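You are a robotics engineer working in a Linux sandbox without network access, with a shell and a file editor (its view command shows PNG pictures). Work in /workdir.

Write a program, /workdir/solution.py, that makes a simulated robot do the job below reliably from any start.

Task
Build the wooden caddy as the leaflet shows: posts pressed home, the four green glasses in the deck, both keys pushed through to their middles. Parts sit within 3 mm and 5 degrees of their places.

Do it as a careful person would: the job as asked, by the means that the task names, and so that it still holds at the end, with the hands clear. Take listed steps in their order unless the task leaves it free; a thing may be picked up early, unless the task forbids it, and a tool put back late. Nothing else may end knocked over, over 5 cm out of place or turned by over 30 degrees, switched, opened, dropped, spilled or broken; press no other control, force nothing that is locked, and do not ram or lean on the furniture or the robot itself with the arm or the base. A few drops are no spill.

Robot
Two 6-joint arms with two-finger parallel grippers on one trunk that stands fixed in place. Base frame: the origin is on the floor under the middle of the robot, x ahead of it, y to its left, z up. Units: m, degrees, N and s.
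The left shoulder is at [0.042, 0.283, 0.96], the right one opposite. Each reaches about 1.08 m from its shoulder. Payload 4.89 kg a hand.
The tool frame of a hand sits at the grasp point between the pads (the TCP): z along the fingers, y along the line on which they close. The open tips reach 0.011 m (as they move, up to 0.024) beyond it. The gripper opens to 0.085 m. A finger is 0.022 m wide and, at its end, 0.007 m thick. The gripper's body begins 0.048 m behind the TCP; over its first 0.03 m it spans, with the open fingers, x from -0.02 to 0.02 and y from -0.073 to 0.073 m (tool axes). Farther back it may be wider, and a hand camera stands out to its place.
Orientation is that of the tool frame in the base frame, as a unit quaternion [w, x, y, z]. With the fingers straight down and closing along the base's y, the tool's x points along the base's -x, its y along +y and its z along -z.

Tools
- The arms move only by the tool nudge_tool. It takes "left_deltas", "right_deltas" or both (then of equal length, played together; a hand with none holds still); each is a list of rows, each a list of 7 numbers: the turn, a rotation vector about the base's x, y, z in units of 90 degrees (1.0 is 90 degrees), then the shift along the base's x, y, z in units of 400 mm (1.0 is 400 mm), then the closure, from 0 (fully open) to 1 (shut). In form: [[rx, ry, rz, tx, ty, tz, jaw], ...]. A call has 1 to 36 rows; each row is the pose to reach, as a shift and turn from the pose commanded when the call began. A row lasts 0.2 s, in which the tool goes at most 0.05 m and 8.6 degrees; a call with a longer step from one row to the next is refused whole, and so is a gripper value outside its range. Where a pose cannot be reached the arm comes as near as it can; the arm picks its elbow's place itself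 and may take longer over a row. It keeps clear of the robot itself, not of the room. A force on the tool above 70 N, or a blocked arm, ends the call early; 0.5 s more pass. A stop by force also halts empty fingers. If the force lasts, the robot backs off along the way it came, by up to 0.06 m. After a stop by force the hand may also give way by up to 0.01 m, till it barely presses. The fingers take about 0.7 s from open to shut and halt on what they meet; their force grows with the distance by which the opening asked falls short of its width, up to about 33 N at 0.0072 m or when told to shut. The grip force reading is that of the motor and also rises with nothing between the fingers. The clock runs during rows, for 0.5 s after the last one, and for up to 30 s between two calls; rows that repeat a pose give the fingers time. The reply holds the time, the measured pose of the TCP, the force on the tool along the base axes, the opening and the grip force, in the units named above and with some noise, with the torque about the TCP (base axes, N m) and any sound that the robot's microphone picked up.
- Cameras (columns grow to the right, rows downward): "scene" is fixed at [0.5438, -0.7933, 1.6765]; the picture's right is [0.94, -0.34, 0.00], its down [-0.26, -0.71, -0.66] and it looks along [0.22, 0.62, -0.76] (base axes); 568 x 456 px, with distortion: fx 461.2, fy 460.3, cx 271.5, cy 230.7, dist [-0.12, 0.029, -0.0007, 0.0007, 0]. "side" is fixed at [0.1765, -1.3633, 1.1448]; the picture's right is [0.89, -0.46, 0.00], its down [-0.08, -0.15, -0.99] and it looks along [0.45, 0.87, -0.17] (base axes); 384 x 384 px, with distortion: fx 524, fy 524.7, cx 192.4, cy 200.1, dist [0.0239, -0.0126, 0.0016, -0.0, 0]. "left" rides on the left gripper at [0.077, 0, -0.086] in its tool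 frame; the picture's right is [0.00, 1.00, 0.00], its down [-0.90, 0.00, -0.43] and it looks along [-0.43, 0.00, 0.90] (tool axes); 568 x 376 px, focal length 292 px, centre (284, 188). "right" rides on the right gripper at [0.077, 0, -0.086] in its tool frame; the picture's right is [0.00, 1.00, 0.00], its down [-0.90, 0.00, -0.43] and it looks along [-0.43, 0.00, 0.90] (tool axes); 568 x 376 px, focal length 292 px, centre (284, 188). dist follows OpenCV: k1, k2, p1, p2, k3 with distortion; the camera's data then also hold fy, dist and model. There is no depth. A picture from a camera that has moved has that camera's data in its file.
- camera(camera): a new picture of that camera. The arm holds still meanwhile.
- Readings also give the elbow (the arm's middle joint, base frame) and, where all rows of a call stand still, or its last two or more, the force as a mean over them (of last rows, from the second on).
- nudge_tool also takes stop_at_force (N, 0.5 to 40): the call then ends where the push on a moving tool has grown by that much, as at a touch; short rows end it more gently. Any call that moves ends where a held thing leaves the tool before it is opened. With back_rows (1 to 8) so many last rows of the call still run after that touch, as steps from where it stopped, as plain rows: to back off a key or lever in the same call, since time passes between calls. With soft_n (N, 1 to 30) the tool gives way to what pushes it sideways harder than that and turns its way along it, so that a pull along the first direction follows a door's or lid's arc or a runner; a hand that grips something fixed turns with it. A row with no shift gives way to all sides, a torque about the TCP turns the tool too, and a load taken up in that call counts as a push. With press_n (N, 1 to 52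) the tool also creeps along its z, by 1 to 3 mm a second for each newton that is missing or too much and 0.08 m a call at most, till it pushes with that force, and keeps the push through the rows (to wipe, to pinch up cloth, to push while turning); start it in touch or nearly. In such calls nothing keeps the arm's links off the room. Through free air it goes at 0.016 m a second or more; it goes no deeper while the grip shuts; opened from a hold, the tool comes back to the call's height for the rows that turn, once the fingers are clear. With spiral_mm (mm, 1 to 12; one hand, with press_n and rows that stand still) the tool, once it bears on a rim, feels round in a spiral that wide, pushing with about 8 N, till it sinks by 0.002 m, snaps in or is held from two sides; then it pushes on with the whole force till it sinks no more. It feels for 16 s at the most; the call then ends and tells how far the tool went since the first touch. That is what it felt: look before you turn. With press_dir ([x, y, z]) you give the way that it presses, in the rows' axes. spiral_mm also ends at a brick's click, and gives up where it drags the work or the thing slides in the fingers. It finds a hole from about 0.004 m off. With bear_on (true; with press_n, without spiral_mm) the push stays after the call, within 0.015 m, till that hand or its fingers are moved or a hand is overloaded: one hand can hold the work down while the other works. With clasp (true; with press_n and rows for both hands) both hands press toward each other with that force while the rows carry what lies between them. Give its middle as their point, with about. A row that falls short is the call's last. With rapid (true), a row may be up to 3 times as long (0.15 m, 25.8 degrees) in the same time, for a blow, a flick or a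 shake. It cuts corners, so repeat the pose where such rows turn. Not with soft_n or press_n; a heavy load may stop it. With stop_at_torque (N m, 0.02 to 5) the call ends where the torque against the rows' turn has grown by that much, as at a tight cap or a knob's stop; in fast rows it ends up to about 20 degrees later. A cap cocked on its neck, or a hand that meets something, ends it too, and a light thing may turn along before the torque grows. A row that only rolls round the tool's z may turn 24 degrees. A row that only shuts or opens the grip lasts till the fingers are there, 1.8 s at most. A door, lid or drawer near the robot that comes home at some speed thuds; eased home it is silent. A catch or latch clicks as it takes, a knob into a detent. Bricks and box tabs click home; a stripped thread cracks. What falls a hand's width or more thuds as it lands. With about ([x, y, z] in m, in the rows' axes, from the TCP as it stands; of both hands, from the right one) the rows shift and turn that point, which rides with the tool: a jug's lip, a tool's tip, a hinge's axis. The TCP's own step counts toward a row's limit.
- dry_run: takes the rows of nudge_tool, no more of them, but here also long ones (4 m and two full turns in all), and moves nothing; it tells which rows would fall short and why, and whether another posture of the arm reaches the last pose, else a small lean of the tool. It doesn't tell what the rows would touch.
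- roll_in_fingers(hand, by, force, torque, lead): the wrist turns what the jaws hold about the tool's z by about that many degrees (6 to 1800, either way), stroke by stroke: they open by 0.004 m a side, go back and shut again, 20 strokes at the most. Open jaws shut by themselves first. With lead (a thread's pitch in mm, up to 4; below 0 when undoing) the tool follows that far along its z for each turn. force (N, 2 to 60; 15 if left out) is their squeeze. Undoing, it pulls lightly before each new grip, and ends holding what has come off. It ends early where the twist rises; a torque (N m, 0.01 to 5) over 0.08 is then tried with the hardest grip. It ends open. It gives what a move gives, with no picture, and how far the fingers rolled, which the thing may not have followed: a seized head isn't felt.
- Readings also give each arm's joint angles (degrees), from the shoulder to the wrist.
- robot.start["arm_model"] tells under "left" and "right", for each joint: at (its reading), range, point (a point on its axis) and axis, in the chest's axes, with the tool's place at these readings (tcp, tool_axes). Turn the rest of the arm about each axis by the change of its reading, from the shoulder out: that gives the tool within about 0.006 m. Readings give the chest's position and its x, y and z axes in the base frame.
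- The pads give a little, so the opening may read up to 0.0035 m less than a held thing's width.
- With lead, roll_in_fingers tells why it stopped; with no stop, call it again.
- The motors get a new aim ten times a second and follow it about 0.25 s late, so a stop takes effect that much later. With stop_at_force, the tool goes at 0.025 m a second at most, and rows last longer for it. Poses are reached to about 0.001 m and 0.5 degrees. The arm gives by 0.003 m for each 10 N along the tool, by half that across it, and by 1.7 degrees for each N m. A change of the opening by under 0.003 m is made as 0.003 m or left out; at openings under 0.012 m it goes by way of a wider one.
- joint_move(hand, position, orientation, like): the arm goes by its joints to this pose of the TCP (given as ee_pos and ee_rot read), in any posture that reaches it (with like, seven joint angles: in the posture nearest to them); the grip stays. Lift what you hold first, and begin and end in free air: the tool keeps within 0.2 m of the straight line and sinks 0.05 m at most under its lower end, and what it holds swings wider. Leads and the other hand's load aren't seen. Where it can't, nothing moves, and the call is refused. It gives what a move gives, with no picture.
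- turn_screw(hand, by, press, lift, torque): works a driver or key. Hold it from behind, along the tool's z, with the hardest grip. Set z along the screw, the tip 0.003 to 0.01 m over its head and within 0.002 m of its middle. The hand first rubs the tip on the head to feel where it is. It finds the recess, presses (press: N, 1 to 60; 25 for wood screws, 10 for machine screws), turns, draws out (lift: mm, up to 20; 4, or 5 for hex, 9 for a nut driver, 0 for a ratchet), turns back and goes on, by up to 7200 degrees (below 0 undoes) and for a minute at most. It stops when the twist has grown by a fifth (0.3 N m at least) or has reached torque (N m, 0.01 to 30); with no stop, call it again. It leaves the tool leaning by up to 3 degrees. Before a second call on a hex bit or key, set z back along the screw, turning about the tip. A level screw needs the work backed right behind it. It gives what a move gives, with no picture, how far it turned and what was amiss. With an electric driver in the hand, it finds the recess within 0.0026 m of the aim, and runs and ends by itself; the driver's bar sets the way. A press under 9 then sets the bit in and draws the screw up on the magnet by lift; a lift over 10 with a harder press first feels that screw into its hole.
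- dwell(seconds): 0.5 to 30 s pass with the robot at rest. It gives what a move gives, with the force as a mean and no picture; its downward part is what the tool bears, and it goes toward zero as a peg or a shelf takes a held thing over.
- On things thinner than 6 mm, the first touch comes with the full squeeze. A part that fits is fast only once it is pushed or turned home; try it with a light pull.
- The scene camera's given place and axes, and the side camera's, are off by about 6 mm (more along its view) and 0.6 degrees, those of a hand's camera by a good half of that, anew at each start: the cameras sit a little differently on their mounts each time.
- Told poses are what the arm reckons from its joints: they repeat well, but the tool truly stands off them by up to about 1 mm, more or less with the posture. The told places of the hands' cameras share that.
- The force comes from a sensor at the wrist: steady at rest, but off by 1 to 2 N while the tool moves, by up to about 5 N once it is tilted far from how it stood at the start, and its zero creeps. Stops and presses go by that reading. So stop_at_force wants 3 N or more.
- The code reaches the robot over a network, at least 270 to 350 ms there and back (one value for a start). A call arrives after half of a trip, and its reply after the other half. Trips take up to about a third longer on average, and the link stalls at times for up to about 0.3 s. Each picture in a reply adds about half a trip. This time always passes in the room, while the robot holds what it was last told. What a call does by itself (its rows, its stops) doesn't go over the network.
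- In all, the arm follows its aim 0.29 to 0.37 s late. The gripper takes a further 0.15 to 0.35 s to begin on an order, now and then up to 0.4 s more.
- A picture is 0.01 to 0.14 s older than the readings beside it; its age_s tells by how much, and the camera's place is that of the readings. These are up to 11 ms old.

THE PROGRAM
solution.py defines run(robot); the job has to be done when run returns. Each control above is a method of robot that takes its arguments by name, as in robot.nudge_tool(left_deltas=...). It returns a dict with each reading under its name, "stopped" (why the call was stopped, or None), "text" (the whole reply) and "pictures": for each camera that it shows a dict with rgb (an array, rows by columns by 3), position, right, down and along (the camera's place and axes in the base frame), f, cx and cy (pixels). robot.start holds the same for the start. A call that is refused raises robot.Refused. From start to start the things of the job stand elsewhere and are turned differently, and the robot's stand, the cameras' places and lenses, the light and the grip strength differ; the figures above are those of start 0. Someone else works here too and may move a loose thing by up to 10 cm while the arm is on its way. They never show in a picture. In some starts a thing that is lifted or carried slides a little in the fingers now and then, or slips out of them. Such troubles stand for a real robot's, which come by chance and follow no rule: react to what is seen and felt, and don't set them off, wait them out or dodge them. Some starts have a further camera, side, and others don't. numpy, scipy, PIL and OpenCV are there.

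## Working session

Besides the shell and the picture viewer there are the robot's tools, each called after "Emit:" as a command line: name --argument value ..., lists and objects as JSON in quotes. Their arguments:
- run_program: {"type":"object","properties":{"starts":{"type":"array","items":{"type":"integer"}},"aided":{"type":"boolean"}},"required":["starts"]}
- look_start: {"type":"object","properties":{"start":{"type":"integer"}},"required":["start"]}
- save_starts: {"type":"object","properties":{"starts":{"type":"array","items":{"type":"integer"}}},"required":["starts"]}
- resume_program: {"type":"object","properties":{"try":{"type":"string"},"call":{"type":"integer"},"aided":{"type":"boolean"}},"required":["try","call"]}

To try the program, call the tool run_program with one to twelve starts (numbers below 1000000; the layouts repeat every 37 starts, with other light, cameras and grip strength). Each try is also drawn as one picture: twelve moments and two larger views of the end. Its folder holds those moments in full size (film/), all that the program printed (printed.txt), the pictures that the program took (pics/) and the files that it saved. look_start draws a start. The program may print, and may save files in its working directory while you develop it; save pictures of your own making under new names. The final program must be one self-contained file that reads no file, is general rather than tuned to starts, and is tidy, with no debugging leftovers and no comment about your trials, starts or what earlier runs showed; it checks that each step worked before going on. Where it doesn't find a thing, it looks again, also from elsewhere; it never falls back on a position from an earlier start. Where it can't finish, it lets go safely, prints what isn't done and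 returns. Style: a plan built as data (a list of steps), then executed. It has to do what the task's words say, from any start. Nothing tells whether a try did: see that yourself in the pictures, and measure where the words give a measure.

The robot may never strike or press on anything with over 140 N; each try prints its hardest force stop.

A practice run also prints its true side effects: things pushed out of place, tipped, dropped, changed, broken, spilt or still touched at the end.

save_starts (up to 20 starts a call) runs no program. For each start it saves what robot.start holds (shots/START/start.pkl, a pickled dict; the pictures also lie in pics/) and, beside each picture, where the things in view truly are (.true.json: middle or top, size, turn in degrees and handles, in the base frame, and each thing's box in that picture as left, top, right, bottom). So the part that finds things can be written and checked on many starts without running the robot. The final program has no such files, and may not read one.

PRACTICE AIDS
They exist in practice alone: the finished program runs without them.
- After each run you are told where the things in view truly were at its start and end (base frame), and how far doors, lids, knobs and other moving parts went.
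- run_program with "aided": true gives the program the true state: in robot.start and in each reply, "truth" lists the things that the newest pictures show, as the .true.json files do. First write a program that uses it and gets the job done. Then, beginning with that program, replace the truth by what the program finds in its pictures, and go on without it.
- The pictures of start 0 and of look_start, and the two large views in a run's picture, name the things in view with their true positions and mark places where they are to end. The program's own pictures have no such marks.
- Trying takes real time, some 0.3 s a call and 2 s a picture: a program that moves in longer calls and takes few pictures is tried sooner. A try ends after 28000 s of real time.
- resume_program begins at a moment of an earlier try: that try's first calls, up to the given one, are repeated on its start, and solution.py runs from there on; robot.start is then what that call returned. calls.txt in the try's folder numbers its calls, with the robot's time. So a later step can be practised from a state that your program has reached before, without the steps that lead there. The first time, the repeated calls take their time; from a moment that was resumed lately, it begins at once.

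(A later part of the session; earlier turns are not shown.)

View /workdir/v/a.png

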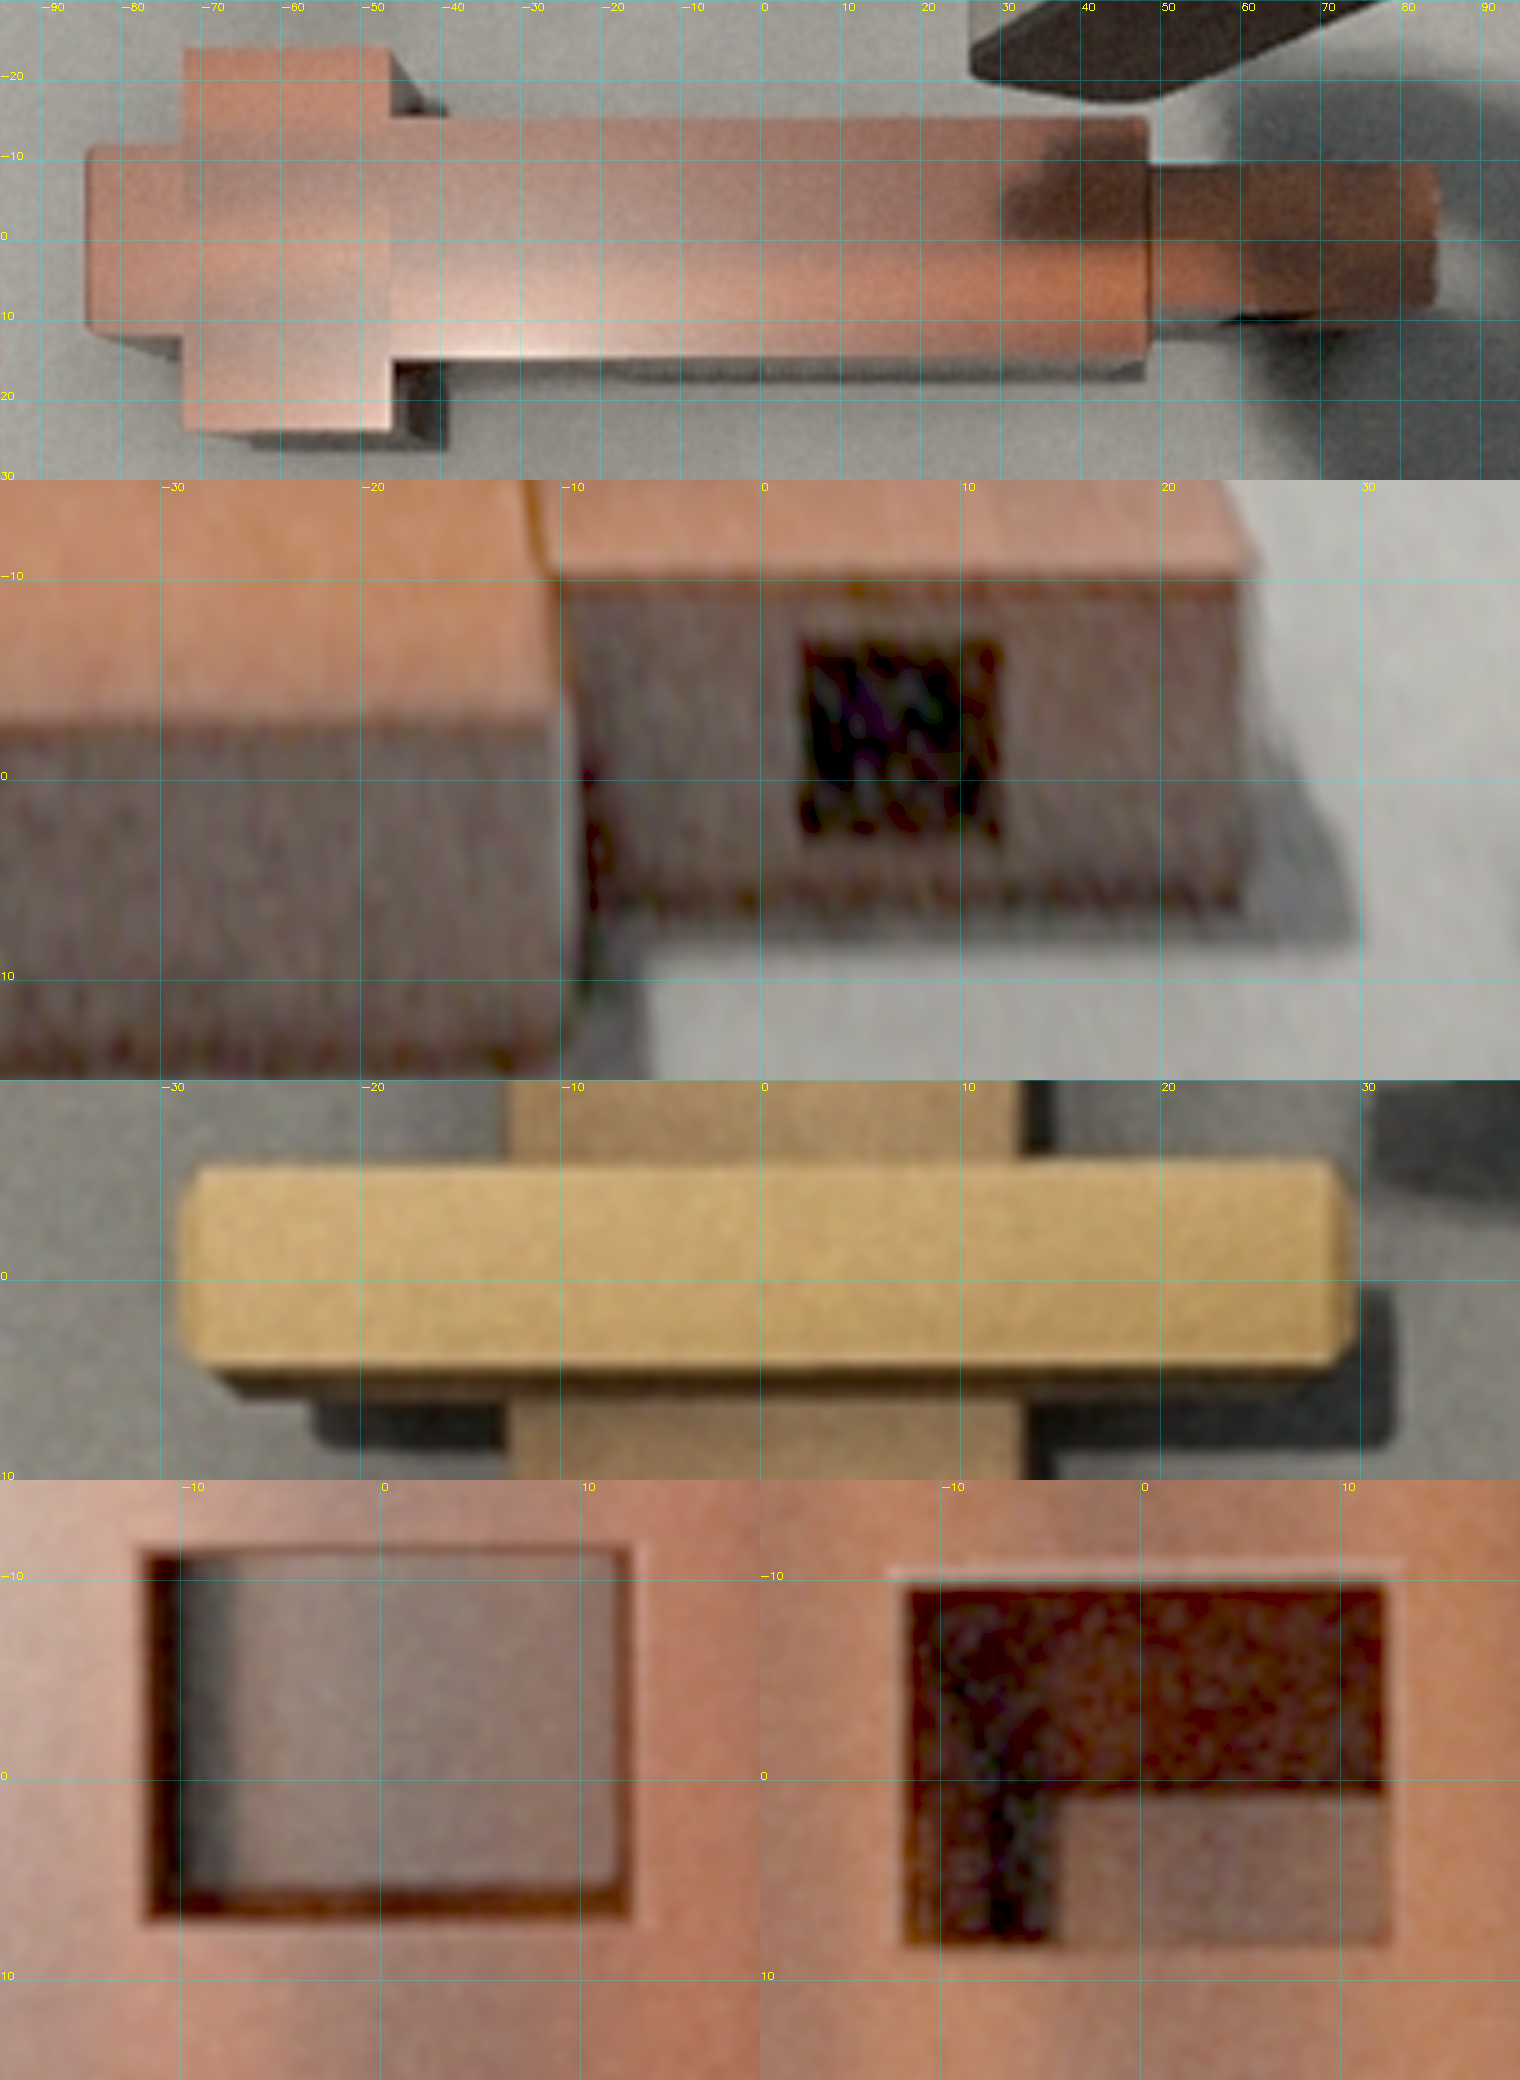

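View /workdir/v/b.png

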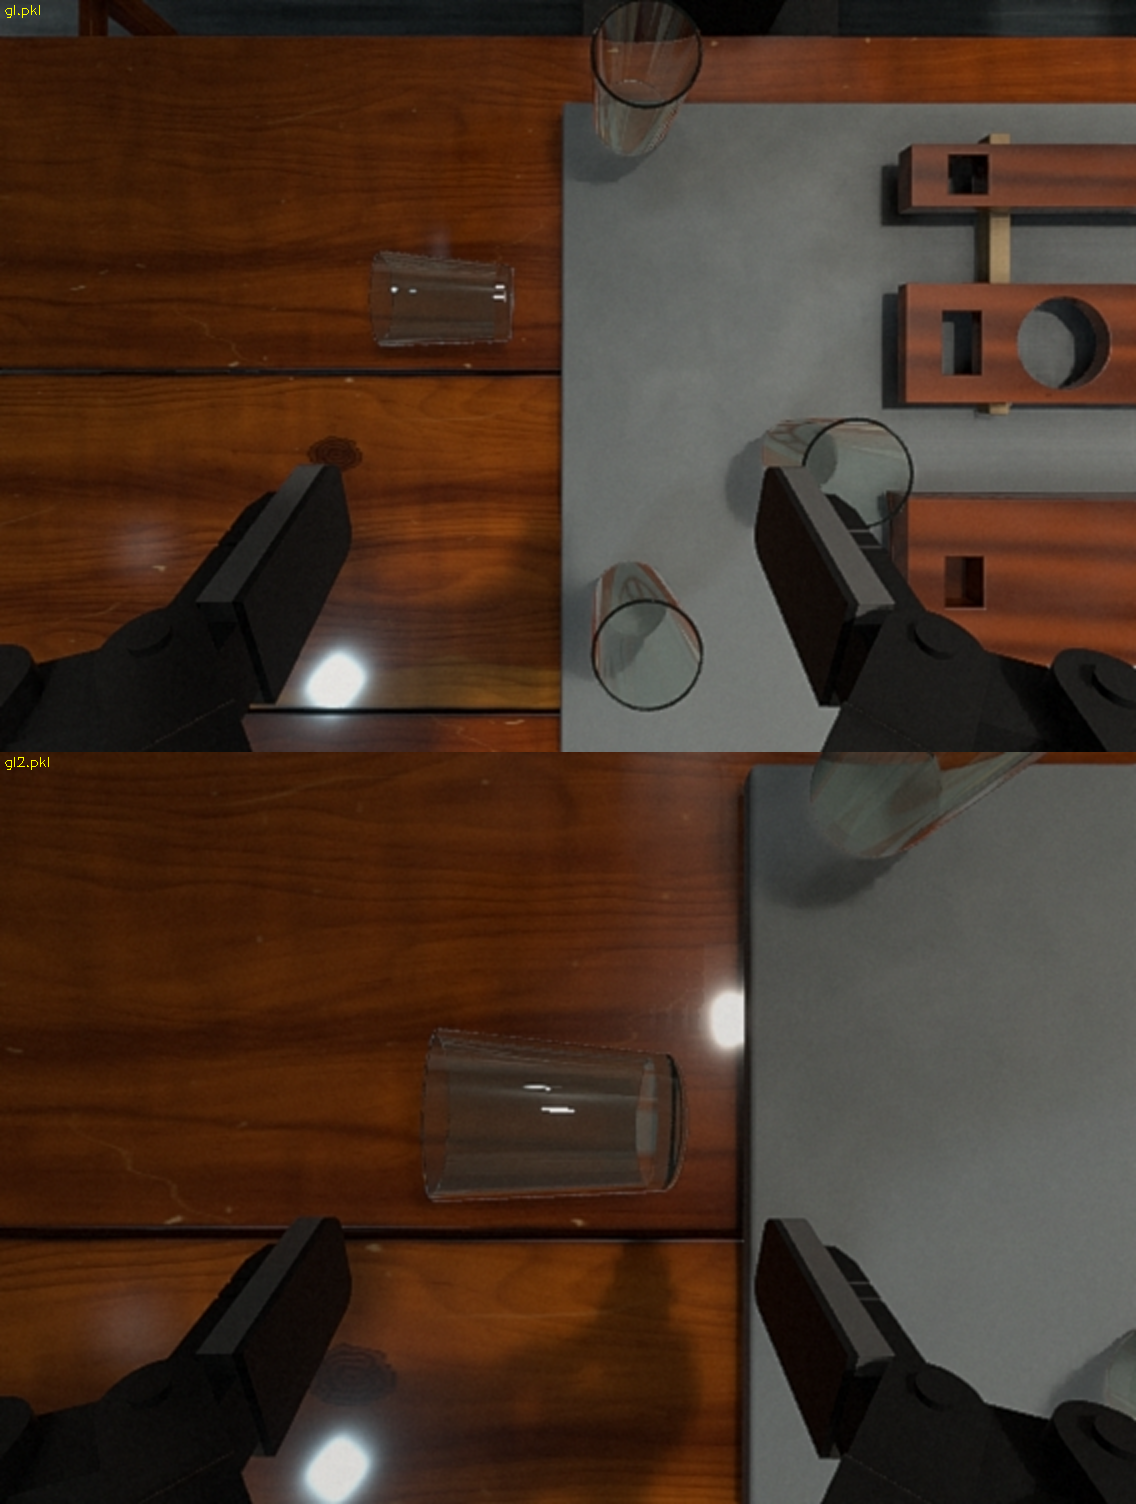

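```bash
cd /workdir; cat > dev/base1.py <<'E'
import numpy as np, pickle, json
from scipy.spatial.transform import Rotation as Rot
np.set_printoptions(suppress=True,precision=2,linewidth=200)
def quatR(q): return Rot.from_quat([q[1],q[2],q[3],q[0]]).as_matrix()
DOWN=np.diag([-1.,1.,-1.]);X,Y,Z=np.eye(3)
def rot(axis,deg):
    a=np.eye(3)['xyz'.index(axis)] if isinstance(axis,str) else np.array(axis,float)/np.linalg.norm(axis)
    return Rot.from_rotvec(a*np.radians(deg)).as_matrix()
KNOWN=('t:','left_','right_','chest','left joints','right joints')
class Arm:
    def __init__(s,robot,side,jaw=0):
        s.r=robot;s.side=side;s.jaw=jaw;s.read(robot.start)
    def read(s,o):
        s.p=np.array(o[s.side+'_ee_pos']);s.R=quatR(o[s.side+'_ee_rot']);s.F=np.array(o[s.side+'_ft_force']);s.gap=o[s.side+'_finger_gap']
    def move(s,p=None,R=None,gap=None,v=0.04,hold=0,tag='',**kw):
        p=s.p if p is None else np.array(p,float);R=s.R if R is None else R
        jaw=s.jaw if gap is None else float(np.clip(1-gap/0.085,0,1))
        rv=Rot.from_matrix(R@s.R.T).as_rotvec();d=p-s.p
        n=int(max(1,np.ceil(np.linalg.norm(d)/v),np.ceil(np.degrees(np.linalg.norm(rv))/7)))
        rows=[[*(rv*k/n/(np.pi/2)),*(d*k/n/0.4),jaw] for k in range(1,n+1)]
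        rows+=rows[-1:]*hold
        o=s.r.nudge_tool(**{s.side+'_deltas':[[float(x) for x in r] for r in rows]},**kw)
        s.jaw=jaw;s.read(o)
        print(tag,s.side[0],o['t'],'at',s.p*1e3,'err',(s.p-p)*1e3,np.degrees(Rot.from_matrix(s.R@R.T).as_rotvec()),'F',s.F,o[s.side+'_wrist_torque'],'gap',s.gap,o[s.side+'_gripper_force'],o['stopped'] or '',[l for l in o['text'].split('\n') if not l.startswith(KNOWN)] or '')
        return o
    def by(s,d,**kw): return s.move(s.p+np.array(d)/1e3,**kw)
    def snap(s,name,cam=None):
        o=s.r.camera(camera=cam or s.side);o['tool']=(s.p,s.R,s.gap)
        pickle.dump(o,open(name+'.pkl','wb'))
        return o
    def view(s,target,dist,R):
        along=R@np.array([-0.43,0,0.903])
        cam=np.array(target)-along*dist
        return s.move(cam-R@np.array([0.077,0,-0.086]),R)
def tr(o,*names):
    for t in o.get('truth',[]):
        if any(n in t['name'] for n in names): print('   TRUE',t['name'],t['centre'],t.get('yaw'),t.get('tilt'),t.get('foot_top_z'))
E
cat dev/base1.py > solution.py; cat >> solution.py <<'E'
def run(robot):
    L=Arm(robot,'left');R=Arm(robot,'right')
    G=rot('y',45)@DOWN
    for k,(py,my) in enumerate([(0.297,-0.055),(0.375,0.215)]):
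        post=np.array([0.568,py,0.778])
        g=post+[0.03,0,0.0175]
        L.move(g+[0,0,.17],G,gap=0.055)
        L.move(g+[0,0,.04],G)
        for i in range(3): L.move(g+[0,0,.04],G,tag='corr')
        if k==0:
            for d in (.2,.2,.2,.2,-.2,-.2,-.2,-.2,.5,.5,-.5,-.5): L.by([d,d,d],tag=f'small {d}')
        L.snap(f'pre{k}')
        L.move(g,G,v=0.005,stop_at_force=5,tag='down')
        L.move(gap=0,tag='close')
        rel=L.R.T@(post-L.p);relR=L.R.T@np.array([-Z,Y,X]).T   # post axes: x thick, y wide, z long
        L.by([0,0,30],v=.01);tr(L.snap(f'lift{k}'),'post')
        L.by([0,0,110])
        W=np.array([-Y,X,Z]).T
        Rt=W@relR.T;home=np.array([0.70,my,0.789+0.073])-Rt@rel
        L.move([0.66,0.3,0.95],Rt,tag='turn')
        L.move(home+Z*.05,Rt)
        L.move(home+Z*.02,Rt);L.move(home+Z*.02,Rt)
        tr(L.snap(f'over{k}'),'post','base')
        if k==0:
            R.view([0.7,my,0.81],0.2,rot('z',40)@rot('y',-30)@DOWN);R.snap('overR');R.move([0.5,-0.3,1.05],DOWN)
        L.move(home+Z*.014,Rt,v=.003)
        for i in range(12):
            L.by([0,0,-2],hold=3,tag='step')
            if L.F[2]>30: break
        tr(L.snap(f'in{k}'),'post','base')
        L.by([0,0,L.F[2]*.2],hold=3)
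        L.move(gap=0.06,tag='open');L.move(L.p-L.R[:,2]*.06)
        tr(L.snap(f'rel{k}'),'post','base');L.snap(f'sc{k}','scene')
        L.move([L.p[0],L.p[1],1.0]);L.move([.7,my,.99],DOWN,gap=0);L.move([.7,my,.985],DOWN)
        L.move([.7,my,.96],DOWN,v=.002,stop_at_force=4,tag='touch')
        for i in range(12):
            L.by([0,0,-2],hold=3,tag='push')
            if L.F[2]>50: break
        L.by([0,0,40]);tr(L.snap(f'done{k}'),'post','base')
        L.move([0.6,0.3,1.03])
E
```

```text
(no output)
```

Emit:
run_program --starts '[4]' --aided true

```text
start 4: the program ran to its end; ended at 198 s after 121 calls; force stops 0; side effects: none; picture: runs/004_start4/film.png
truly, at the start (base frame, m): pale key middle [0.74, 0.365, 0.784], turned -90.0 degrees; pale key middle [0.74, 0.305, 0.784], turned -90.0 degrees; caddy deck middle [0.585, 0.08, 0.783], turned -90.0 degrees; caddy handle middle [0.505, 0.08, 0.785], turned -90.0 degrees; green shot glass middle [0.47, -0.215, 0.801], turned -37.0 degrees; green shot glass middle [0.641, -0.129, 0.801], turned 161.0 degrees; green shot glass middle [0.565, -0.307, 0.781], turned -37.0 degrees; green shot glass middle [0.715, -0.214, 0.801], turned -16.0 degrees; caddy post middle [0.568, 0.375, 0.778], turned 2.0 degrees; caddy post middle [0.568, 0.297, 0.778], turned 2.0 degrees; kitchen scale tare button middle [0.744, 0.495, 0.779], slid to -0.0 (shut 0.0, open 0.002); caddy base middle [0.7, 0.08, 0.779], turned -90.0 degrees; long grey work board middle [0.63, 0.08, 0.769], turned -90.0 degrees; table carton top flap middle [0.855, 0.26, 0.828], turned to -0.0 degrees (shut 0.0, open 100.0); table carton front wall middle [0.829, 0.26, 0.795], turned to -0.0 degrees (shut 0.0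, open 90.0); caddy leaflet middle [0.932, -0.314, 0.893], turned -92.0 degrees
truly, at the end (base frame, m): pale key middle [0.74, 0.365, 0.784], turned -90.0 degrees; pale key middle [0.74, 0.305, 0.784], turned -90.0 degrees; caddy deck middle [0.585, 0.08, 0.783], turned -90.0 degrees; caddy handle middle [0.505, 0.08, 0.785], turned -90.0 degrees; green shot glass middle [0.47, -0.215, 0.801], turned -37.0 degrees; green shot glass middle [0.641, -0.129, 0.801], turned 161.0 degrees; green shot glass middle [0.565, -0.307, 0.781], turned -37.0 degrees; green shot glass middle [0.715, -0.214, 0.801], turned -16.0 degrees; caddy post middle [0.7, 0.216, 0.862], turned -90.0 degrees; caddy post middle [0.699, -0.132, 0.821], turned -91.0 degrees; table carton top flap middle [0.855, 0.26, 0.828], turned to -0.0 degrees (shut 0.0, open 100.0); table carton front wall middle [0.829, 0.26, 0.795], turned to -0.0 degrees (shut 0.0, open 90.0); long grey work board middle [0.63, 0.08, 0.769], turned -90.0 degrees; caddy base middle [0.7, 0.08, 0.779], turned -90.0 degrees; kitchen scale tare button middle [0.744, 0.495, 0.779], slid to -0.0 (shut 0.0, open 0.002); table carton slotted tuck middle [0.882, 0.26, 0.818], turned to 0.0 degrees (shut 0.0, open 80.0)
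truly, parts that move: kitchen scale tare button slides from 0 (shut) to 2 (open) mm: -0 at the start, -0 to -0 on the way, -0 at the end; table carton top flap turns from 0 (shut) to 100 (open) degrees: -0 at the start, -0 to -0 on the way, -0 at the end; table carton front wall turns from 0 (shut) to 90 (open) degrees: -0 at the start, -0 to -0 on the way, -0 at the end; table carton slotted tuck turns from 0 (shut) to 80 (open) degrees: 0 at the start, 0 to 0 on the way, 0 at the end
rr [-0.3  0.6  0.2] [-0.23  0.46 -0.23] F [-0.1 -0.5  0.2] [0.07, -0.01, 0.0] gap 0.0 30.7  
touch l 173.8 at [699.8 215.7 972.4] err [-0.2  0.7 12.4] [ 0.11 -0.23 -0.23] F [-0.1 -0.3  1.4] [0.03, 0.02, 0.01] gap 0.0 30.6 stopped in row 9 (left hand): the force on the tool changed by as much as was asked; the commanded pose now lies on the row's line, as far along as the tool got ["stopped in row 9 (left hand): the force on the tool changed by as much as was asked; the commanded pose now lies on the row's line, as far along as the tool got"]
push l 175.6 at [699.8 215.7 972.4] err [0. 0. 2.] [-0.   -0.11 -0.  ] F [-0.2  0.   4.7] [0.01, 0.07, 0.01] gap 0.0 28.9  
push l 177.3 at [699.9 215.7 972.4] err [0.1 0.  2. ] [0. 0. 0.] F [-1.1  0.   8.4] [0.04, 0.08, 0.02] gap 0.0 28.9  
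push l 179.1 at [699.9 215.7 972.4] err [0. 0. 2.] [0. 0. 0.] F [-1.8  0.3 13. ] [0.05, 0.1, 0.02] gap 0.0 28.8  
push l 180.9 at [699.9 215.5 972.4] err [ 0.  -0.2  2. ] [ 0.11 -0.11  0.  ] F [-1.7  2.2 16.9] [0.06, 0.13, 0.0] gap 0.0 28.9  
push l 182.6 at [700.  215.6 972.3] err [0.1 0.1 1.9] [-0.11  0.   -0.  ] F [-3.   0.9 20.7] [0.05, 0.14, 0.01] gap 0.0 29.2  
push l 184.3 at [700.1 215.6 972.3] err [0.1 0.  2. ] [0. 0. 0.] F [-3.7  0.9 24.9] [0.06, 0.19, 0.02] gap 0.0 28.6  
push l 186.1 at [700.  215.4 972.3] err [-0.1 -0.2  2. ] [ 0.11 -0.    0.  ] F [-3.4  2.7 28.7] [0.1, 0.21, -0.01] gap 0.0 28.3  
push l 187.8 at [700.2 215.5 972.3] err [0.2 0.1 2. ] [-0.11  0.   -0.  ] F [-4.8  1.5 32.8] [0.06, 0.24, 0.0] gap 0.0 28.7  
push l 189.6 at [700.2 215.4 972.2] err [ 0.  -0.1  1.9] [ 0.11 -0.11  0.  ] F [-4.6  3.4 36.9] [0.06, 0.26, -0.03] gap 0.0 28.9  
push l 191.3 at [700.3 215.5 972.2] err [0.1 0.1 2. ] [-0.11  0.   -0.  ] F [-6.1  1.8 40.9] [0.07, 0.29, -0.02] gap 0.0 28.5  
push l 193.0 at [700.3 215.3 972.2] err [ 0.  -0.2  2. ] [ 0.11 -0.11  0.  ] F [-6.   3.6 44.7] [0.11, 0.28, -0.04] gap 0.0 28.6  
push l 194.8 at [700.5 215.2 972.3] err [ 0.2 -0.1  2.1] [-0.11  0.   -0.  ] F [-7.5  2.1 48.7] [0.09, 0.31, -0.02] gap 0.0 28.4  
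 l 195.9 at [700.  215.4 987.4] err [ -0.5   0.2 -24.9] [0.   0.46 0.  ] F [-0.2  0.1 -0.3] [-0.01, -0.03, 0.0] gap 0.0 31.0  
   TRUE caddy post [0.7, 0.216, 0.862] -90.0 0 [0.776, 0.948]
   TRUE caddy post [0.699, -0.132, 0.821] -91.0 71 [0.785, 0.857]
   TRUE caddy base [0.7, 0.08, 0.779] -90.0 0 [0.769, 0.789]
 l 198.1 at [ 599.6  299.4 1031.2] err [-0.4 -0.6  1.2] [-0.11  0.   -0.  ] F [ 0.1 -0.8 -0.5] [0.1, 0.02, -0.01] gap 0.0 31.3
```

```bash
cd /workdir; cat runs/$(ls runs | tail -1)/printed.txt | sed 's/  */ /g'
```

```text
 l 2.3 at [597.5 297. 965.8] err [-0.5 0. 0.3] [ 0.21 -0.23 -0.09] F [0.9 0.3 0.4] [-0.04, 0.04, 0.0] gap 0.0551 0.0 
 l 4.0 at [597.9 296.8 835.4] err [-0.1 -0.2 -0.1] [-0.26 0.18 -0.02] F [ 1.3 -0.2 0.7] [0.02, 0.03, -0.06] gap 0.0551 0.0 
corr l 5.1 at [598.3 297.7 835.4] err [ 0.3 0.7 -0.1] [-0.26 0.03 -0.02] F [ 1. -0.5 0.7] [0.06, 0.02, -0.08] gap 0.0551 0.1 
corr l 6.3 at [597.8 296.6 835.3] err [-0.2 -0.4 -0.2] [ 0.26 -0.08 0.02] F [0.9 0.2 1. ] [-0.02, -0.02, -0.02] gap 0.0551 0.0 
corr l 7.5 at [597.8 296.6 835.3] err [-0.2 -0.4 -0.2] [ 0.26 -0.08 0.02] F [ 1. -0.2 0.6] [0.02, 0.03, -0.05] gap 0.0551 0.0 
small 0.2 l 8.6 at [598. 297.6 836.1] err [0. 0.8 0.6] [0. 0. 0.] F [ 1.3 -0.3 0.4] [0.04, 0.07, -0.06] gap 0.0551 0.1 
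small 0.2 l 9.7 at [597.9 297.4 835.9] err [-0.3 -0.4 -0.4] [0. 0. 0.] F [ 1.4 -0.1 0.5] [0.01, 0.07, -0.04] gap 0.0551 0.0 
small 0.2 l 10.9 at [597.9 297.4 836. ] err [-0.2 -0.2 -0.1] [0. 0. 0.] F [1.1 0. 0.4] [0.0, 0.06, -0.04] gap 0.0551 0.2 
small 0.2 l 12.1 at [598.6 298.6 836. ] err [ 0.5 1. -0.2] [-0.11 -0. 0.04] F [ 1. -0.3 0.1] [0.04, 0.07, -0.07] gap 0.0551 0.1 
small -0.2 l 13.2 at [598.5 298.5 836. ] err [0.1 0.1 0.2] [ 0.11 0. -0.04] F [ 0.9 -0.3 0.5] [0.03, 0.02, -0.06] gap 0.0551 0.1 
small -0.2 l 14.4 at [597.9 297.3 836.1] err [-0.4 -1. 0.3] [0. 0. 0.] F [0.8 0. 0.2] [0.0, 0.05, -0.04] gap 0.0551 0.1 
small -0.2 l 15.5 at [597.9 297.3 836.2] err [0.2 0.2 0.3] [0. 0. 0.] F [0.7 0.1 0.2] [-0.01, 0.03, -0.02] gap 0.0551 0.1 
small -0.2 l 16.7 at [597.9 297.3 836.2] err [0.2 0.2 0.2] [0. 0. 0.] F [0.7 0.1 0.5] [-0.01, 0.01, -0.02] gap 0.0551 0.1 
small 0.5 l 17.8 at [597.9 297.3 836.2] err [-0.5 -0.5 -0.5] [0. 0. 0.] F [ 0.8 -0.2 0.3] [0.01, 0.03, -0.05] gap 0.0551 0.1 
small 0.5 l 19.0 at [599.5 298. 837.1] err [1.1 0.2 0.4] [0. 0. 0.] F [1.1 0.2 0.4] [-0.02, 0.05, -0.02] gap 0.0551 0.1 
small -0.5 l 20.1 at [598.2 297.5 836.2] err [-0.8 0. -0.4] [0. 0. 0.] F [1.1 0. 0.4] [-0.01, 0.05, -0.04] gap 0.0551 0.0 
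small -0.5 l 21.3 at [598.2 297.6 836.2] err [0.5 0.6 0.5] [0. 0. 0.] F [0.8 0.2 0.3] [-0.02, 0.04, -0.02] gap 0.0551 0.1 
down l 24.6 at [597.9 296.7 794.8] err [-0.1 -0.3 -0.7] [-0.26 0.18 -0.02] F [ 0.8 -0.1 0.9] [0.0, -0.02, -0.03] gap 0.0551 0.1 
close l 27.0 at [597.9 296.7 795.1] err [0. 0. 0.3] [0. 0. 0.] F [-0.2 -0.3 1.8] [0.03, -0.07, -0.05] gap 0.0299 38.9 
 l 28.7 at [598. 296.6 825.1] err [ 0.1 -0.1 -0. ] [ 0. -0.04 0. ] F [ 0.7 0.1 -1. ] [-0.01, 0.08, -0.04] gap 0.0299 38.7 
 TRUE caddy post [0.568, 0.375, 0.778] -3.0 90 [0.769, 0.787]
 TRUE caddy post [0.568, 0.297, 0.808] -31.0 90 [0.799, 0.817]
 l 30.7 at [597.6 296.7 935. ] err [-0.4 0.1 -0.1] [0. 0. 0.] F [ 1. -0.3 -0.7] [0.02, 0.07, -0.06] gap 0.0299 38.7 
turn l 35.3 at [660.6 300.3 950.2] err [0.6 0.3 0.2] [ 0.11 -0.04 0.11] F [-0.2 -1.3 -2.4] [-0.02, -0.02, 0.05] gap 0.0299 38.9 
 l 38.9 at [699.8 -37.1 942.1] err [0.1 0.8 0.2] [ 0.11 -0.04 0.11] F [ 0.2 -0.7 -2.5] [-0.08, 0.0, 0.02] gap 0.0299 38.8 
 l 41.0 at [699.1 -39. 911.9] err [-0.6 -1.1 0. ] [-0.22 0.14 0.12] F [ 0.3 -0.7 -2.1] [-0.04, 0.04, 0.01] gap 0.0299 38.9 
 l 42.1 at [699.2 -38.3 912. ] err [-0.5 -0.4 0.1] [ 0.11 -0.08 -0.41] F [ 0.3 -0.5 -2.3] [-0.09, 0.03, 0.01] gap 0.0299 39.2 
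 TRUE caddy post [0.568, 0.375, 0.778] -3.0 90 [0.769, 0.787]
 TRUE caddy post [0.699, -0.055, 0.882] -90.0 0 [0.796, 0.968]
 TRUE caddy base [0.7, 0.08, 0.779] -90.0 0 [0.769, 0.789]
 r 45.1 at [657.6 -90.5 887.4] err [-0.2 -0.09 -0.03] [-0.06 0.01 -0.06] F [-0.3 0.3 -0.5] [0.01, -0.07, -0.04] gap 0.0853 0.0 
 r 48.1 at [ 500.1 -300.1 1050.5] err [ 0.1 -0.1 0.5] [ 0.23 -0.34 -0.11] F [-0.1 -0.1 -0.2] [0.02, 0.0, -0.02] gap 0.0853 0.0 
 l 49.7 at [700.2 -37.5 905.3] err [ 0.5 0.4 -0.6] [ 0.11 -0.11 -0.04] F [ 0.2 -0.7 -2.3] [-0.07, 0.02, 0.03] gap 0.0299 38.9 
step l 51.4 at [700.2 -37.4 904.9] err [0. 0.1 1.6] [-0.11 0.11 0.04] F [-0.2 -0.9 0.9] [-0.08, -0.01, 0.07] gap 0.0299 39.2 
step l 53.1 at [700.3 -37.2 904.9] err [0.1 0.2 2. ] [-0.08 -0.07 0.03] F [-0.4 -0.8 4.7] [-0.11, 0.09, 0.05] gap 0.0299 38.7 
step l 54.9 at [700.4 -37. 904.9] err [0.1 0.2 2. ] [-0.11 0.11 0.04] F [-1. -0.6 8.9] [-0.13, 0.17, 0.05] gap 0.0299 38.8 
step l 56.6 at [700.6 -36.8 904.9] err [0.2 0.2 2. ] [-0.04 -0.11 -0.04] F [-1.8 -0.5 12.9] [-0.19, 0.22, 0.04] gap 0.0299 39.1 
step l 58.4 at [700.6 -37. 904.9] err [ 0. -0.2 2. ] [-0.03 0.03 0.07] F [-1.2 0.2 16.9] [-0.11, 0.22, 0.06] gap 0.0299 38.9 
step l 60.1 at [700.8 -36.9 904.7] err [0.2 0.1 1.8] [-0.36 -0.06 -0.15] F [-3. -0.1 20.8] [-0.15, 0.03, 0.06] gap 0.0299 38.8 
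step l 61.9 at [700.7 -37.5 904.4] err [-0.1 -0.6 1.7] [-0.26 0.04 -0.11] F [-3.2 -0.8 24.4] [-0.21, 0.08, 0.08] gap 0.0299 38.6 
step l 63.7 at [700.8 -37.4 904.3] err [0.1 0.1 1.9] [-0.33 -0.03 -0.07] F [-4.7 -1.5 28.1] [-0.36, 0.13, 0.04] gap 0.0299 38.5 
step l 65.4 at [701. -38. 903.9] err [ 0.2 -0.6 1.6] [-0.21 0. -0. ] F [-4.7 -1.9 29.8] [-0.43, 0.17, 0.02] gap 0.0299 38.7 
step l 67.1 at [700.8 -38.1 902.7] err [-0.2 -0.1 0.8] [-0.26 -0.25 0.02] F [-2.6 -2.9 30.9] [-0.56, 0.18, 0.02] gap 0.0299 39.0 
 TRUE caddy post [0.568, 0.375, 0.778] 150.0 90 [0.769, 0.787]
 TRUE caddy post [0.701, -0.055, 0.875] -90.0 1 [0.789, 0.961]
 TRUE caddy base [0.7, 0.08, 0.779] -90.0 0 [0.769, 0.789]
 l 69.4 at [700.9 -38.4 902.7] err [ 0.1 -0.3 -6.18] [0.26 0.11 0.04] F [-1.6 -3.9 19.7] [-0.59, 0.01, 0.02] gap 0.0299 39.0 
open l 71.7 at [700.8 -38.4 902.8] err [-0.1 0. 0.1] [ 0.11 -0.04 0.11] F [ 0.3 -0.4 -1.8] [-0.12, 0.03, 0.02] gap 0.0601 0.2 
 l 73.0 at [700.8 5.8 933.8] err [ -0.01 0.94 -10.58] [1.23 0.34 0.39] F [-0.3 -0.9 -2.1] [-0.09, -0.04, 0.06] gap 0.0601 0.1 
 TRUE caddy post [0.568, 0.375, 0.778] 9.0 90 [0.769, 0.787]
 TRUE caddy post [0.699, -0.132, 0.821] -90.0 71 [0.785, 0.857]
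 TRUE caddy base [0.7, 0.08, 0.779] -90.0 0 [0.769, 0.789]
 l 75.2 at [700.8 5.5 999.4] err [ 0. -0.3 -0.6] [0.07 0.14 0.12] F [ 0.3 -0.3 -1.7] [-0.11, 0.02, 0.01] gap 0.0601 0.0 
 l 79.3 at [699.6 -54.9 990.7] err [-0.4 0.1 0.7] [-0.11 0.11 -0.11] F [ 0. -0.2 0.2] [0.03, 0.01, -0.01] gap 0.0 31.4 
 l 80.5 at [700.2 -55.5 984.3] err [ 0.2 -0.5 -0.7] [-0.11 0.23 -0.23] F [ 0.1 -0.2 0.9] [0.02, 0.01, 0.0] gap 0.0 31.4 
touch l 84.0 at [699.7 -54.5 960.3] err [-0.3 0.5 0.3] [ 0.11 -0.46 -0.23] F [ 0. -0.3 0.7] [0.04, 0.0, 0.0] gap 0.0 31.2 
push l 85.8 at [700. -54.5 958.6] err [0.3 0. 0.3] [0. 0. 0.] F [ 0. -0.2 0.1] [0.03, 0.0, 0.01] gap 0.0 31.5 
push l 87.5 at [699.9 -54.6 956.7] err [-0.1 -0.1 0.1] [0. 0. 0.] F [ 0.1 -0.2 0.5] [0.03, 0.01, 0.0] gap 0.0 31.0 
push l 89.2 at [699.6 -54.5 954.7] err [-0.3 0.1 0. ] [0. 0. 0.] F [-0.4 -0.3 0.6] [0.03, -0.07, 0.0] gap 0.0 31.6 
push l 91.0 at [699.9 -54.6 952.6] err [ 0.3 -0.1 -0.1] [0. 0. 0.] F [ 0.1 -0.2 0.3] [0.03, 0.01, 0.0] gap 0.0 31.5 
push l 92.7 at [699.7 -54.7 950.7] err [-0.2 -0.1 0.1] [0. 0. 0.] F [ 0.4 -0.4 0.3] [0.05, 0.06, 0.0] gap 0.0 30.6 
push l 94.5 at [699.9 -54.7 948.7] err [0.2 0. 0. ] [0. 0. 0.] F [ 0.2 -0.1 0.8] [0.01, 0.03, 0.0] gap 0.0 32.2 
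push l 96.3 at [699.7 -54.7 946.8] err [-0.2 0. 0.1] [0. 0. 0.] F [0. 0. 0.7] [-0.01, 0.0, -0.01] gap 0.0 31.4 
push l 98.1 at [699.9 -54.7 944.8] err [0.2 0. 0. ] [0. 0. 0.] F [ 0.1 -0.1 0.8] [0.01, 0.02, 0.0] gap 0.0 31.3 
push l 99.8 at [699.7 -54.7 942.9] err [-0.2 0. 0.1] [0. 0. 0.] F [ 0. -0.5 0.5] [0.07, -0.02, 0.01] gap 0.0 31.7 
push l 101.6 at [699.9 -54.4 940.8] err [ 0.2 0.3 -0.1] [0. 0. 0.] F [ 0.3 -0.2 0.3] [0.03, 0.05, 0.01] gap 0.0 31.5 
push l 103.3 at [699.8 -54.7 938.8] err [-0.1 -0.3 0. ] [0. 0. 0.] F [-0.1 -0.3 0.4] [0.05, -0.02, 0.0] gap 0.0 31.4 
push l 105.1 at [699.7 -54.5 936.5] err [-0.1 0.2 -0.3] [0. 0. 0.] F [ 0.1 -0.5 0.5] [0.08, 0.01, 0.0] gap 0.0 31.4 
 l 106.5 at [699.9 -54.5 976. ] err [ 0.2 0. -0.5] [0. 0. 0.] F [ 0.8 -0.4 -0.6] [0.05, 0.1, -0.01] gap 0.0 31.2 
 TRUE caddy post [0.568, 0.375, 0.778] 9.0 90 [0.769, 0.787]
 TRUE caddy post [0.699, -0.132, 0.821] -90.0 71 [0.785, 0.857]
 TRUE caddy base [0.7, 0.08, 0.779] -90.0 0 [0.769, 0.789]
 l 109.9 at [ 599.6 299.8 1030. ] err [-0.4 -0.2 0. ] [-0.35 0.11 0.46] F [ 0.4 -0.5 0.3] [0.08, 0.03, -0.01] gap 0.0 31.0 
 l 112.2 at [598.7 375.2 966.4] err [0.7 0.2 0.9] [ 0.32 0.03 -0.13] F [ 0.6 -0.3 0.1] [0.02, 0.04, -0.06] gap 0.0551 0.1 
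 l 114.0 at [597.5 374.7 834.9] err [-0.5 -0.3 -0.6] [-0.04 0.18 -0.11] F [ 0.8 -0.6 0.7] [0.05, -0.02, -0.08] gap 0.0551 0.0 
corr l 115.1 at [598. 375.7 835.3] err [ 0. 0.7 -0.2] [-0.3 -0.33 -0.12] F [ 0.9 -0.2 0.6] [0.01, 0.0, -0.05] gap 0.0551 0.0 
corr l 116.3 at [598.5 374.1 836.1] err [ 0.5 -0.9 0.6] [ 0.02 0.03 -0.26] F [ 0.7 -0.1 0.5] [0.01, -0.01, -0.05] gap 0.0551 0.1 
corr l 117.4 at [598.3 375.8 835. ] err [ 0.3 0.8 -0.5] [-0.08 0.03 0.41] F [ 0.8 -0.7 0.5] [0.07, 0.0, -0.1] gap 0.0551 0.0 
down l 120.5 at [597.4 374.2 795.6] err [-0.6 -0.8 0.1] [ 0.21 0.03 -0.09] F [0.9 0.1 0.8] [-0.01, -0.01, -0.02] gap 0.0551 0.0 
close l 122.8 at [597.4 374.4 796.1] err [0. 0.2 0.5] [ 0.04 -0. 0.11] F [ 1.1 -0.3 1. ] [0.03, -0.05, -0.07] gap 0.0299 38.8 
 l 124.5 at [597.6 374.5 825.9] err [ 0.2 0.1 -0.2] [ 0.06 0. -0.15] F [ 0.9 -0.2 -0.4] [0.02, 0.03, -0.07] gap 0.0299 38.9 
 TRUE caddy post [0.568, 0.375, 0.808] -3.0 90 [0.799, 0.817]
 TRUE caddy post [0.699, -0.132, 0.821] -90.0 71 [0.785, 0.857]
 l 126.5 at [597.2 374.5 935.9] err [-0.4 0. 0. ] [-0.11 0. 0.04] F [ 1. 0.1 -0.4] [-0.01, 0.05, -0.03] gap 0.0299 38.8 
turn l 131.1 at [660.3 300.8 949.4] err [ 0.3 0.8 -0.6] [-0. 0.27 0.24] F [-0.3 -0.6 -2.5] [-0.11, -0.04, 0.07] gap 0.0299 39.4 
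 l 132.6 at [699.4 232.3 941.5] err [ 0. -0.8 0.1] [ 0. -0.12 -0.3 ] F [ 0. -0.2 -2.5] [-0.15, -0.01, 0.04] gap 0.0299 38.4 
 l 133.8 at [699.8 233.4 912. ] err [0.4 0.3 0.6] [-0.03 -0.12 0.14] F [ 0.2 -1.2 -2.2] [-0.01, 0.01, 0.03] gap 0.0299 39.0 
 l 135.0 at [699.2 232.2 911. ] err [-0.2 -0.9 -0.4] [-0.03 -0.12 0.14] F [ 0.3 -0.6 -2.1] [-0.06, 0.02, 0.02] gap 0.0299 38.7 
 TRUE caddy post [0.699, 0.215, 0.882] -90.0 0 [0.796, 0.968]
 TRUE caddy post [0.699, -0.132, 0.821] -90.0 71 [0.785, 0.857]
 TRUE caddy base [0.7, 0.08, 0.779] -90.0 0 [0.769, 0.789]
 l 136.9 at [699.4 234.4 905.6] err [0. 1.3 0.2] [ 0. -0.12 -0.3 ] F [-0.2 -1.2 -1.9] [0.0, -0.04, 0.05] gap 0.0299 39.0 
step l 138.6 at [699.3 234.4 903.4] err [-0.1 0. -0.2] [0. 0. 0.] F [ 0.3 -1.3 -2.1] [0.0, -0.02, 0.05] gap 0.0299 38.8 
step l 140.3 at [699.6 234. 902.9] err [ 0.3 -0.4 1.5] [-0. -0.15 0.06] F [ 2.7 -1.3 1.3] [-0.14, -0.22, 0.05] gap 0.0299 39.2 
step l 142.2 at [699.8 234. 902.7] err [0.2 0. 1.8] [0. 0. 0.] F [ 2.6 -1. 6.4] [-0.14, -0.17, 0.05] gap 0.0299 38.4 
step l 144.0 at [699.9 234.3 897.5] err [ 0.1 0.3 -3.2] [ 0.15 0.51 -0.04] F [ 0.1 -0.9 -2.2] [-0.04, 0.0, 0.03] gap 0.0299 38.6 
step l 145.7 at [699.3 234.4 895.4] err [-0.6 0.1 -0.1] [-0.07 -0.37 0.15] F [ 1.8 -1.2 -2.2] [-0.12, -0.11, 0.04] gap 0.0299 38.8 
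step l 147.4 at [699.4 234.3 893.3] err [ 0.1 -0.1 -0.1] [ 0.07 0.16 -0.24] F [ 0.8 -1.1 -2.1] [-0.06, -0.07, 0.06] gap 0.0299 39.1 
step l 149.2 at [699.6 234.3 892.4] err [0.2 0. 1.1] [-0.07 0.07 -0.03] F [ 0.2 -1.1 1.2] [-0.09, -0.03, 0.05] gap 0.0299 38.7 
step l 151.0 at [699.5 234. 892.3] err [-0.1 -0.3 1.9] [-0.07 -0.01 0.18] F [-0.2 -0.3 6.1] [-0.08, -0.01, 0.06] gap 0.0299 38.8 
step l 152.7 at [699.9 234.4 892.2] err [0.4 0.4 1.9] [-0.29 -0.07 0.03] F [-0.6 -1.1 8.3] [-0.2, 0.02, 0.05] gap 0.0299 38.7 
step l 154.4 at [700.1 234.4 892. ] err [0.2 0. 1.8] [0. 0. 0.] F [-1. -0.2 12.8] [-0.2, 0.07, 0.05] gap 0.0299 39.0 
step l 156.2 at [700.2 234.1 890.9] err [ 0.1 -0.3 0.9] [ 0.11 -0.11 -0.04] F [ 0.6 -3.1 15.6] [-0.18, 0.11, 0.07] gap 0.0299 38.6 ['heard: snap']
step l 158.0 at [700.2 234.2 890.8] err [0. 0.1 1.9] [-0.18 -0.03 -0.07] F [-1.4 -3.9 20. ] [-0.26, 0.11, 0.05] gap 0.0299 38.7 
 TRUE caddy post [0.7, 0.216, 0.862] -90.0 0 [0.776, 0.948]
 TRUE caddy post [0.699, -0.132, 0.821] -91.0 71 [0.785, 0.857]
 TRUE caddy base [0.7, 0.08, 0.779] -90.0 0 [0.769, 0.789]
 l 160.2 at [700.2 234.2 890.8] err [ 0. 0. -4.] [ 0.07 -0.07 0.03] F [-0.4 -3.3 12.6] [-0.3, 0.0, 0.07] gap 0.0299 38.2 
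open l 162.4 at [700.3 234. 890.9] err [ 0.1 -0.2 0.1] [0.11 0.11 0.04] F [ 0.2 -0.6 -1.3] [-0.05, 0.02, 0.02] gap 0.0601 0.1 
 l 163.8 at [699.1 276.3 928.1] err [-1.12 -0.24 -5.11] [0.18 0.39 0.1 ] F [ 0. -0.8 -2. ] [-0.1, -0.01, 0.03] gap 0.0601 0.0 
 TRUE caddy post [0.7, 0.216, 0.862] -90.0 0 [0.776, 0.948]
 TRUE caddy post [0.699, -0.132, 0.821] -91.0 71 [0.785, 0.857]
 TRUE caddy base [0.7, 0.08, 0.779] -90.0 0 [0.769, 0.789]
 l 166.1 at [ 699.1 276.5 1000.1] err [0. 0.2 0.1] [ 0.08 -0.07 0.03] F [ 0.1 -0.9 -2.5] [-0.16, 0.01, 0.04] gap 0.0601 0.1 
 l 170.1 at [700.2 214.4 989.8] err [ 0.2 -0.6 -0.2] [ 0.11 -0.23 -0.11] F [-0.4 0.2 0.2] [-0.04, -0.04, -0.01] gap 0.0 31.1 
 l 171.2 at [699.7 215.6 985.2] err [-0.3 0.6 0.2] [-0.23 0.46 -0.23] F [-0.1 -0.5 0.2] [0.07, -0.01, 0.0] gap 0.0 30.7 
touch l 173.8 at [699.8 215.7 972.4] err [-0.2 0.7 12.4] [ 0.11 -0.23 -0.23] F [-0.1 -0.3 1.4] [0.03, 0.02, 0.01] gap 0.0 30.6 stopped in row 9 (left hand): the force on the tool changed by as much as was asked; the commanded pose now lies on the row's line, as far along as the tool got ["stopped in row 9 (left hand): the force on the tool changed by as much as was asked; the commanded pose now lies on the row's line, as far along as the tool got"]
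push l 175.6 at [699.8 215.7 972.4] err [0. 0. 2.] [-0. -0.11 -0. ] F [-0.2 0. 4.7] [0.01, 0.07, 0.01] gap 0.0 28.9 
push l 177.3 at [699.9 215.7 972.4] err [0.1 0. 2. ] [0. 0. 0.] F [-1.1 0. 8.4] [0.04, 0.08, 0.02] gap 0.0 28.9 
push l 179.1 at [699.9 215.7 972.4] err [0. 0. 2.] [0. 0. 0.] F [-1.8 0.3 13. ] [0.05, 0.1, 0.02] gap 0.0 28.8 
push l 180.9 at [699.9 215.5 972.4] err [ 0. -0.2 2. ] [ 0.11 -0.11 0. ] F [-1.7 2.2 16.9] [0.06, 0.13, 0.0] gap 0.0 28.9 
push l 182.6 at [700. 215.6 972.3] err [0.1 0.1 1.9] [-0.11 0. -0. ] F [-3. 0.9 20.7] [0.05, 0.14, 0.01] gap 0.0 29.2 
push l 184.3 at [700.1 215.6 972.3] err [0.1 0. 2. ] [0. 0. 0.] F [-3.7 0.9 24.9] [0.06, 0.19, 0.02] gap 0.0 28.6 
push l 186.1 at [700. 215.4 972.3] err [-0.1 -0.2 2. ] [ 0.11 -0. 0. ] F [-3.4 2.7 28.7] [0.1, 0.21, -0.01] gap 0.0 28.3 
push l 187.8 at [700.2 215.5 972.3] err [0.2 0.1 2. ] [-0.11 0. -0. ] F [-4.8 1.5 32.8] [0.06, 0.24, 0.0] gap 0.0 28.7 
push l 189.6 at [700.2 215.4 972.2] err [ 0. -0.1 1.9] [ 0.11 -0.11 0. ] F [-4.6 3.4 36.9] [0.06, 0.26, -0.03] gap 0.0 28.9 
push l 191.3 at [700.3 215.5 972.2] err [0.1 0.1 2. ] [-0.11 0. -0. ] F [-6.1 1.8 40.9] [0.07, 0.29, -0.02] gap 0.0 28.5 
push l 193.0 at [700.3 215.3 972.2] err [ 0. -0.2 2. ] [ 0.11 -0.11 0. ] F [-6. 3.6 44.7] [0.11, 0.28, -0.04] gap 0.0 28.6 
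push l 194.8 at [700.5 215.2 972.3] err [ 0.2 -0.1 2.1] [-0.11 0. -0. ] F [-7.5 2.1 48.7] [0.09, 0.31, -0.02] gap 0.0 28.4 
 l 195.9 at [700. 215.4 987.4] err [ -0.5 0.2 -24.9] [0. 0.46 0. ] F [-0.2 0.1 -0.3] [-0.01, -0.03, 0.0] gap 0.0 31.0 
 TRUE caddy post [0.7, 0.216, 0.862] -90.0 0 [0.776, 0.948]
 TRUE caddy post [0.699, -0.132, 0.821] -91.0 71 [0.785, 0.857]
 TRUE caddy base [0.7, 0.08, 0.779] -90.0 0 [0.769, 0.789]
 l 198.1 at [ 599.6 299.4 1031.2] err [-0.4 -0.6 1.2] [-0.11 0. -0. ] F [ 0.1 -0.8 -0.5] [0.1, 0.02, -0.01] gap 0.0 31.3 
```

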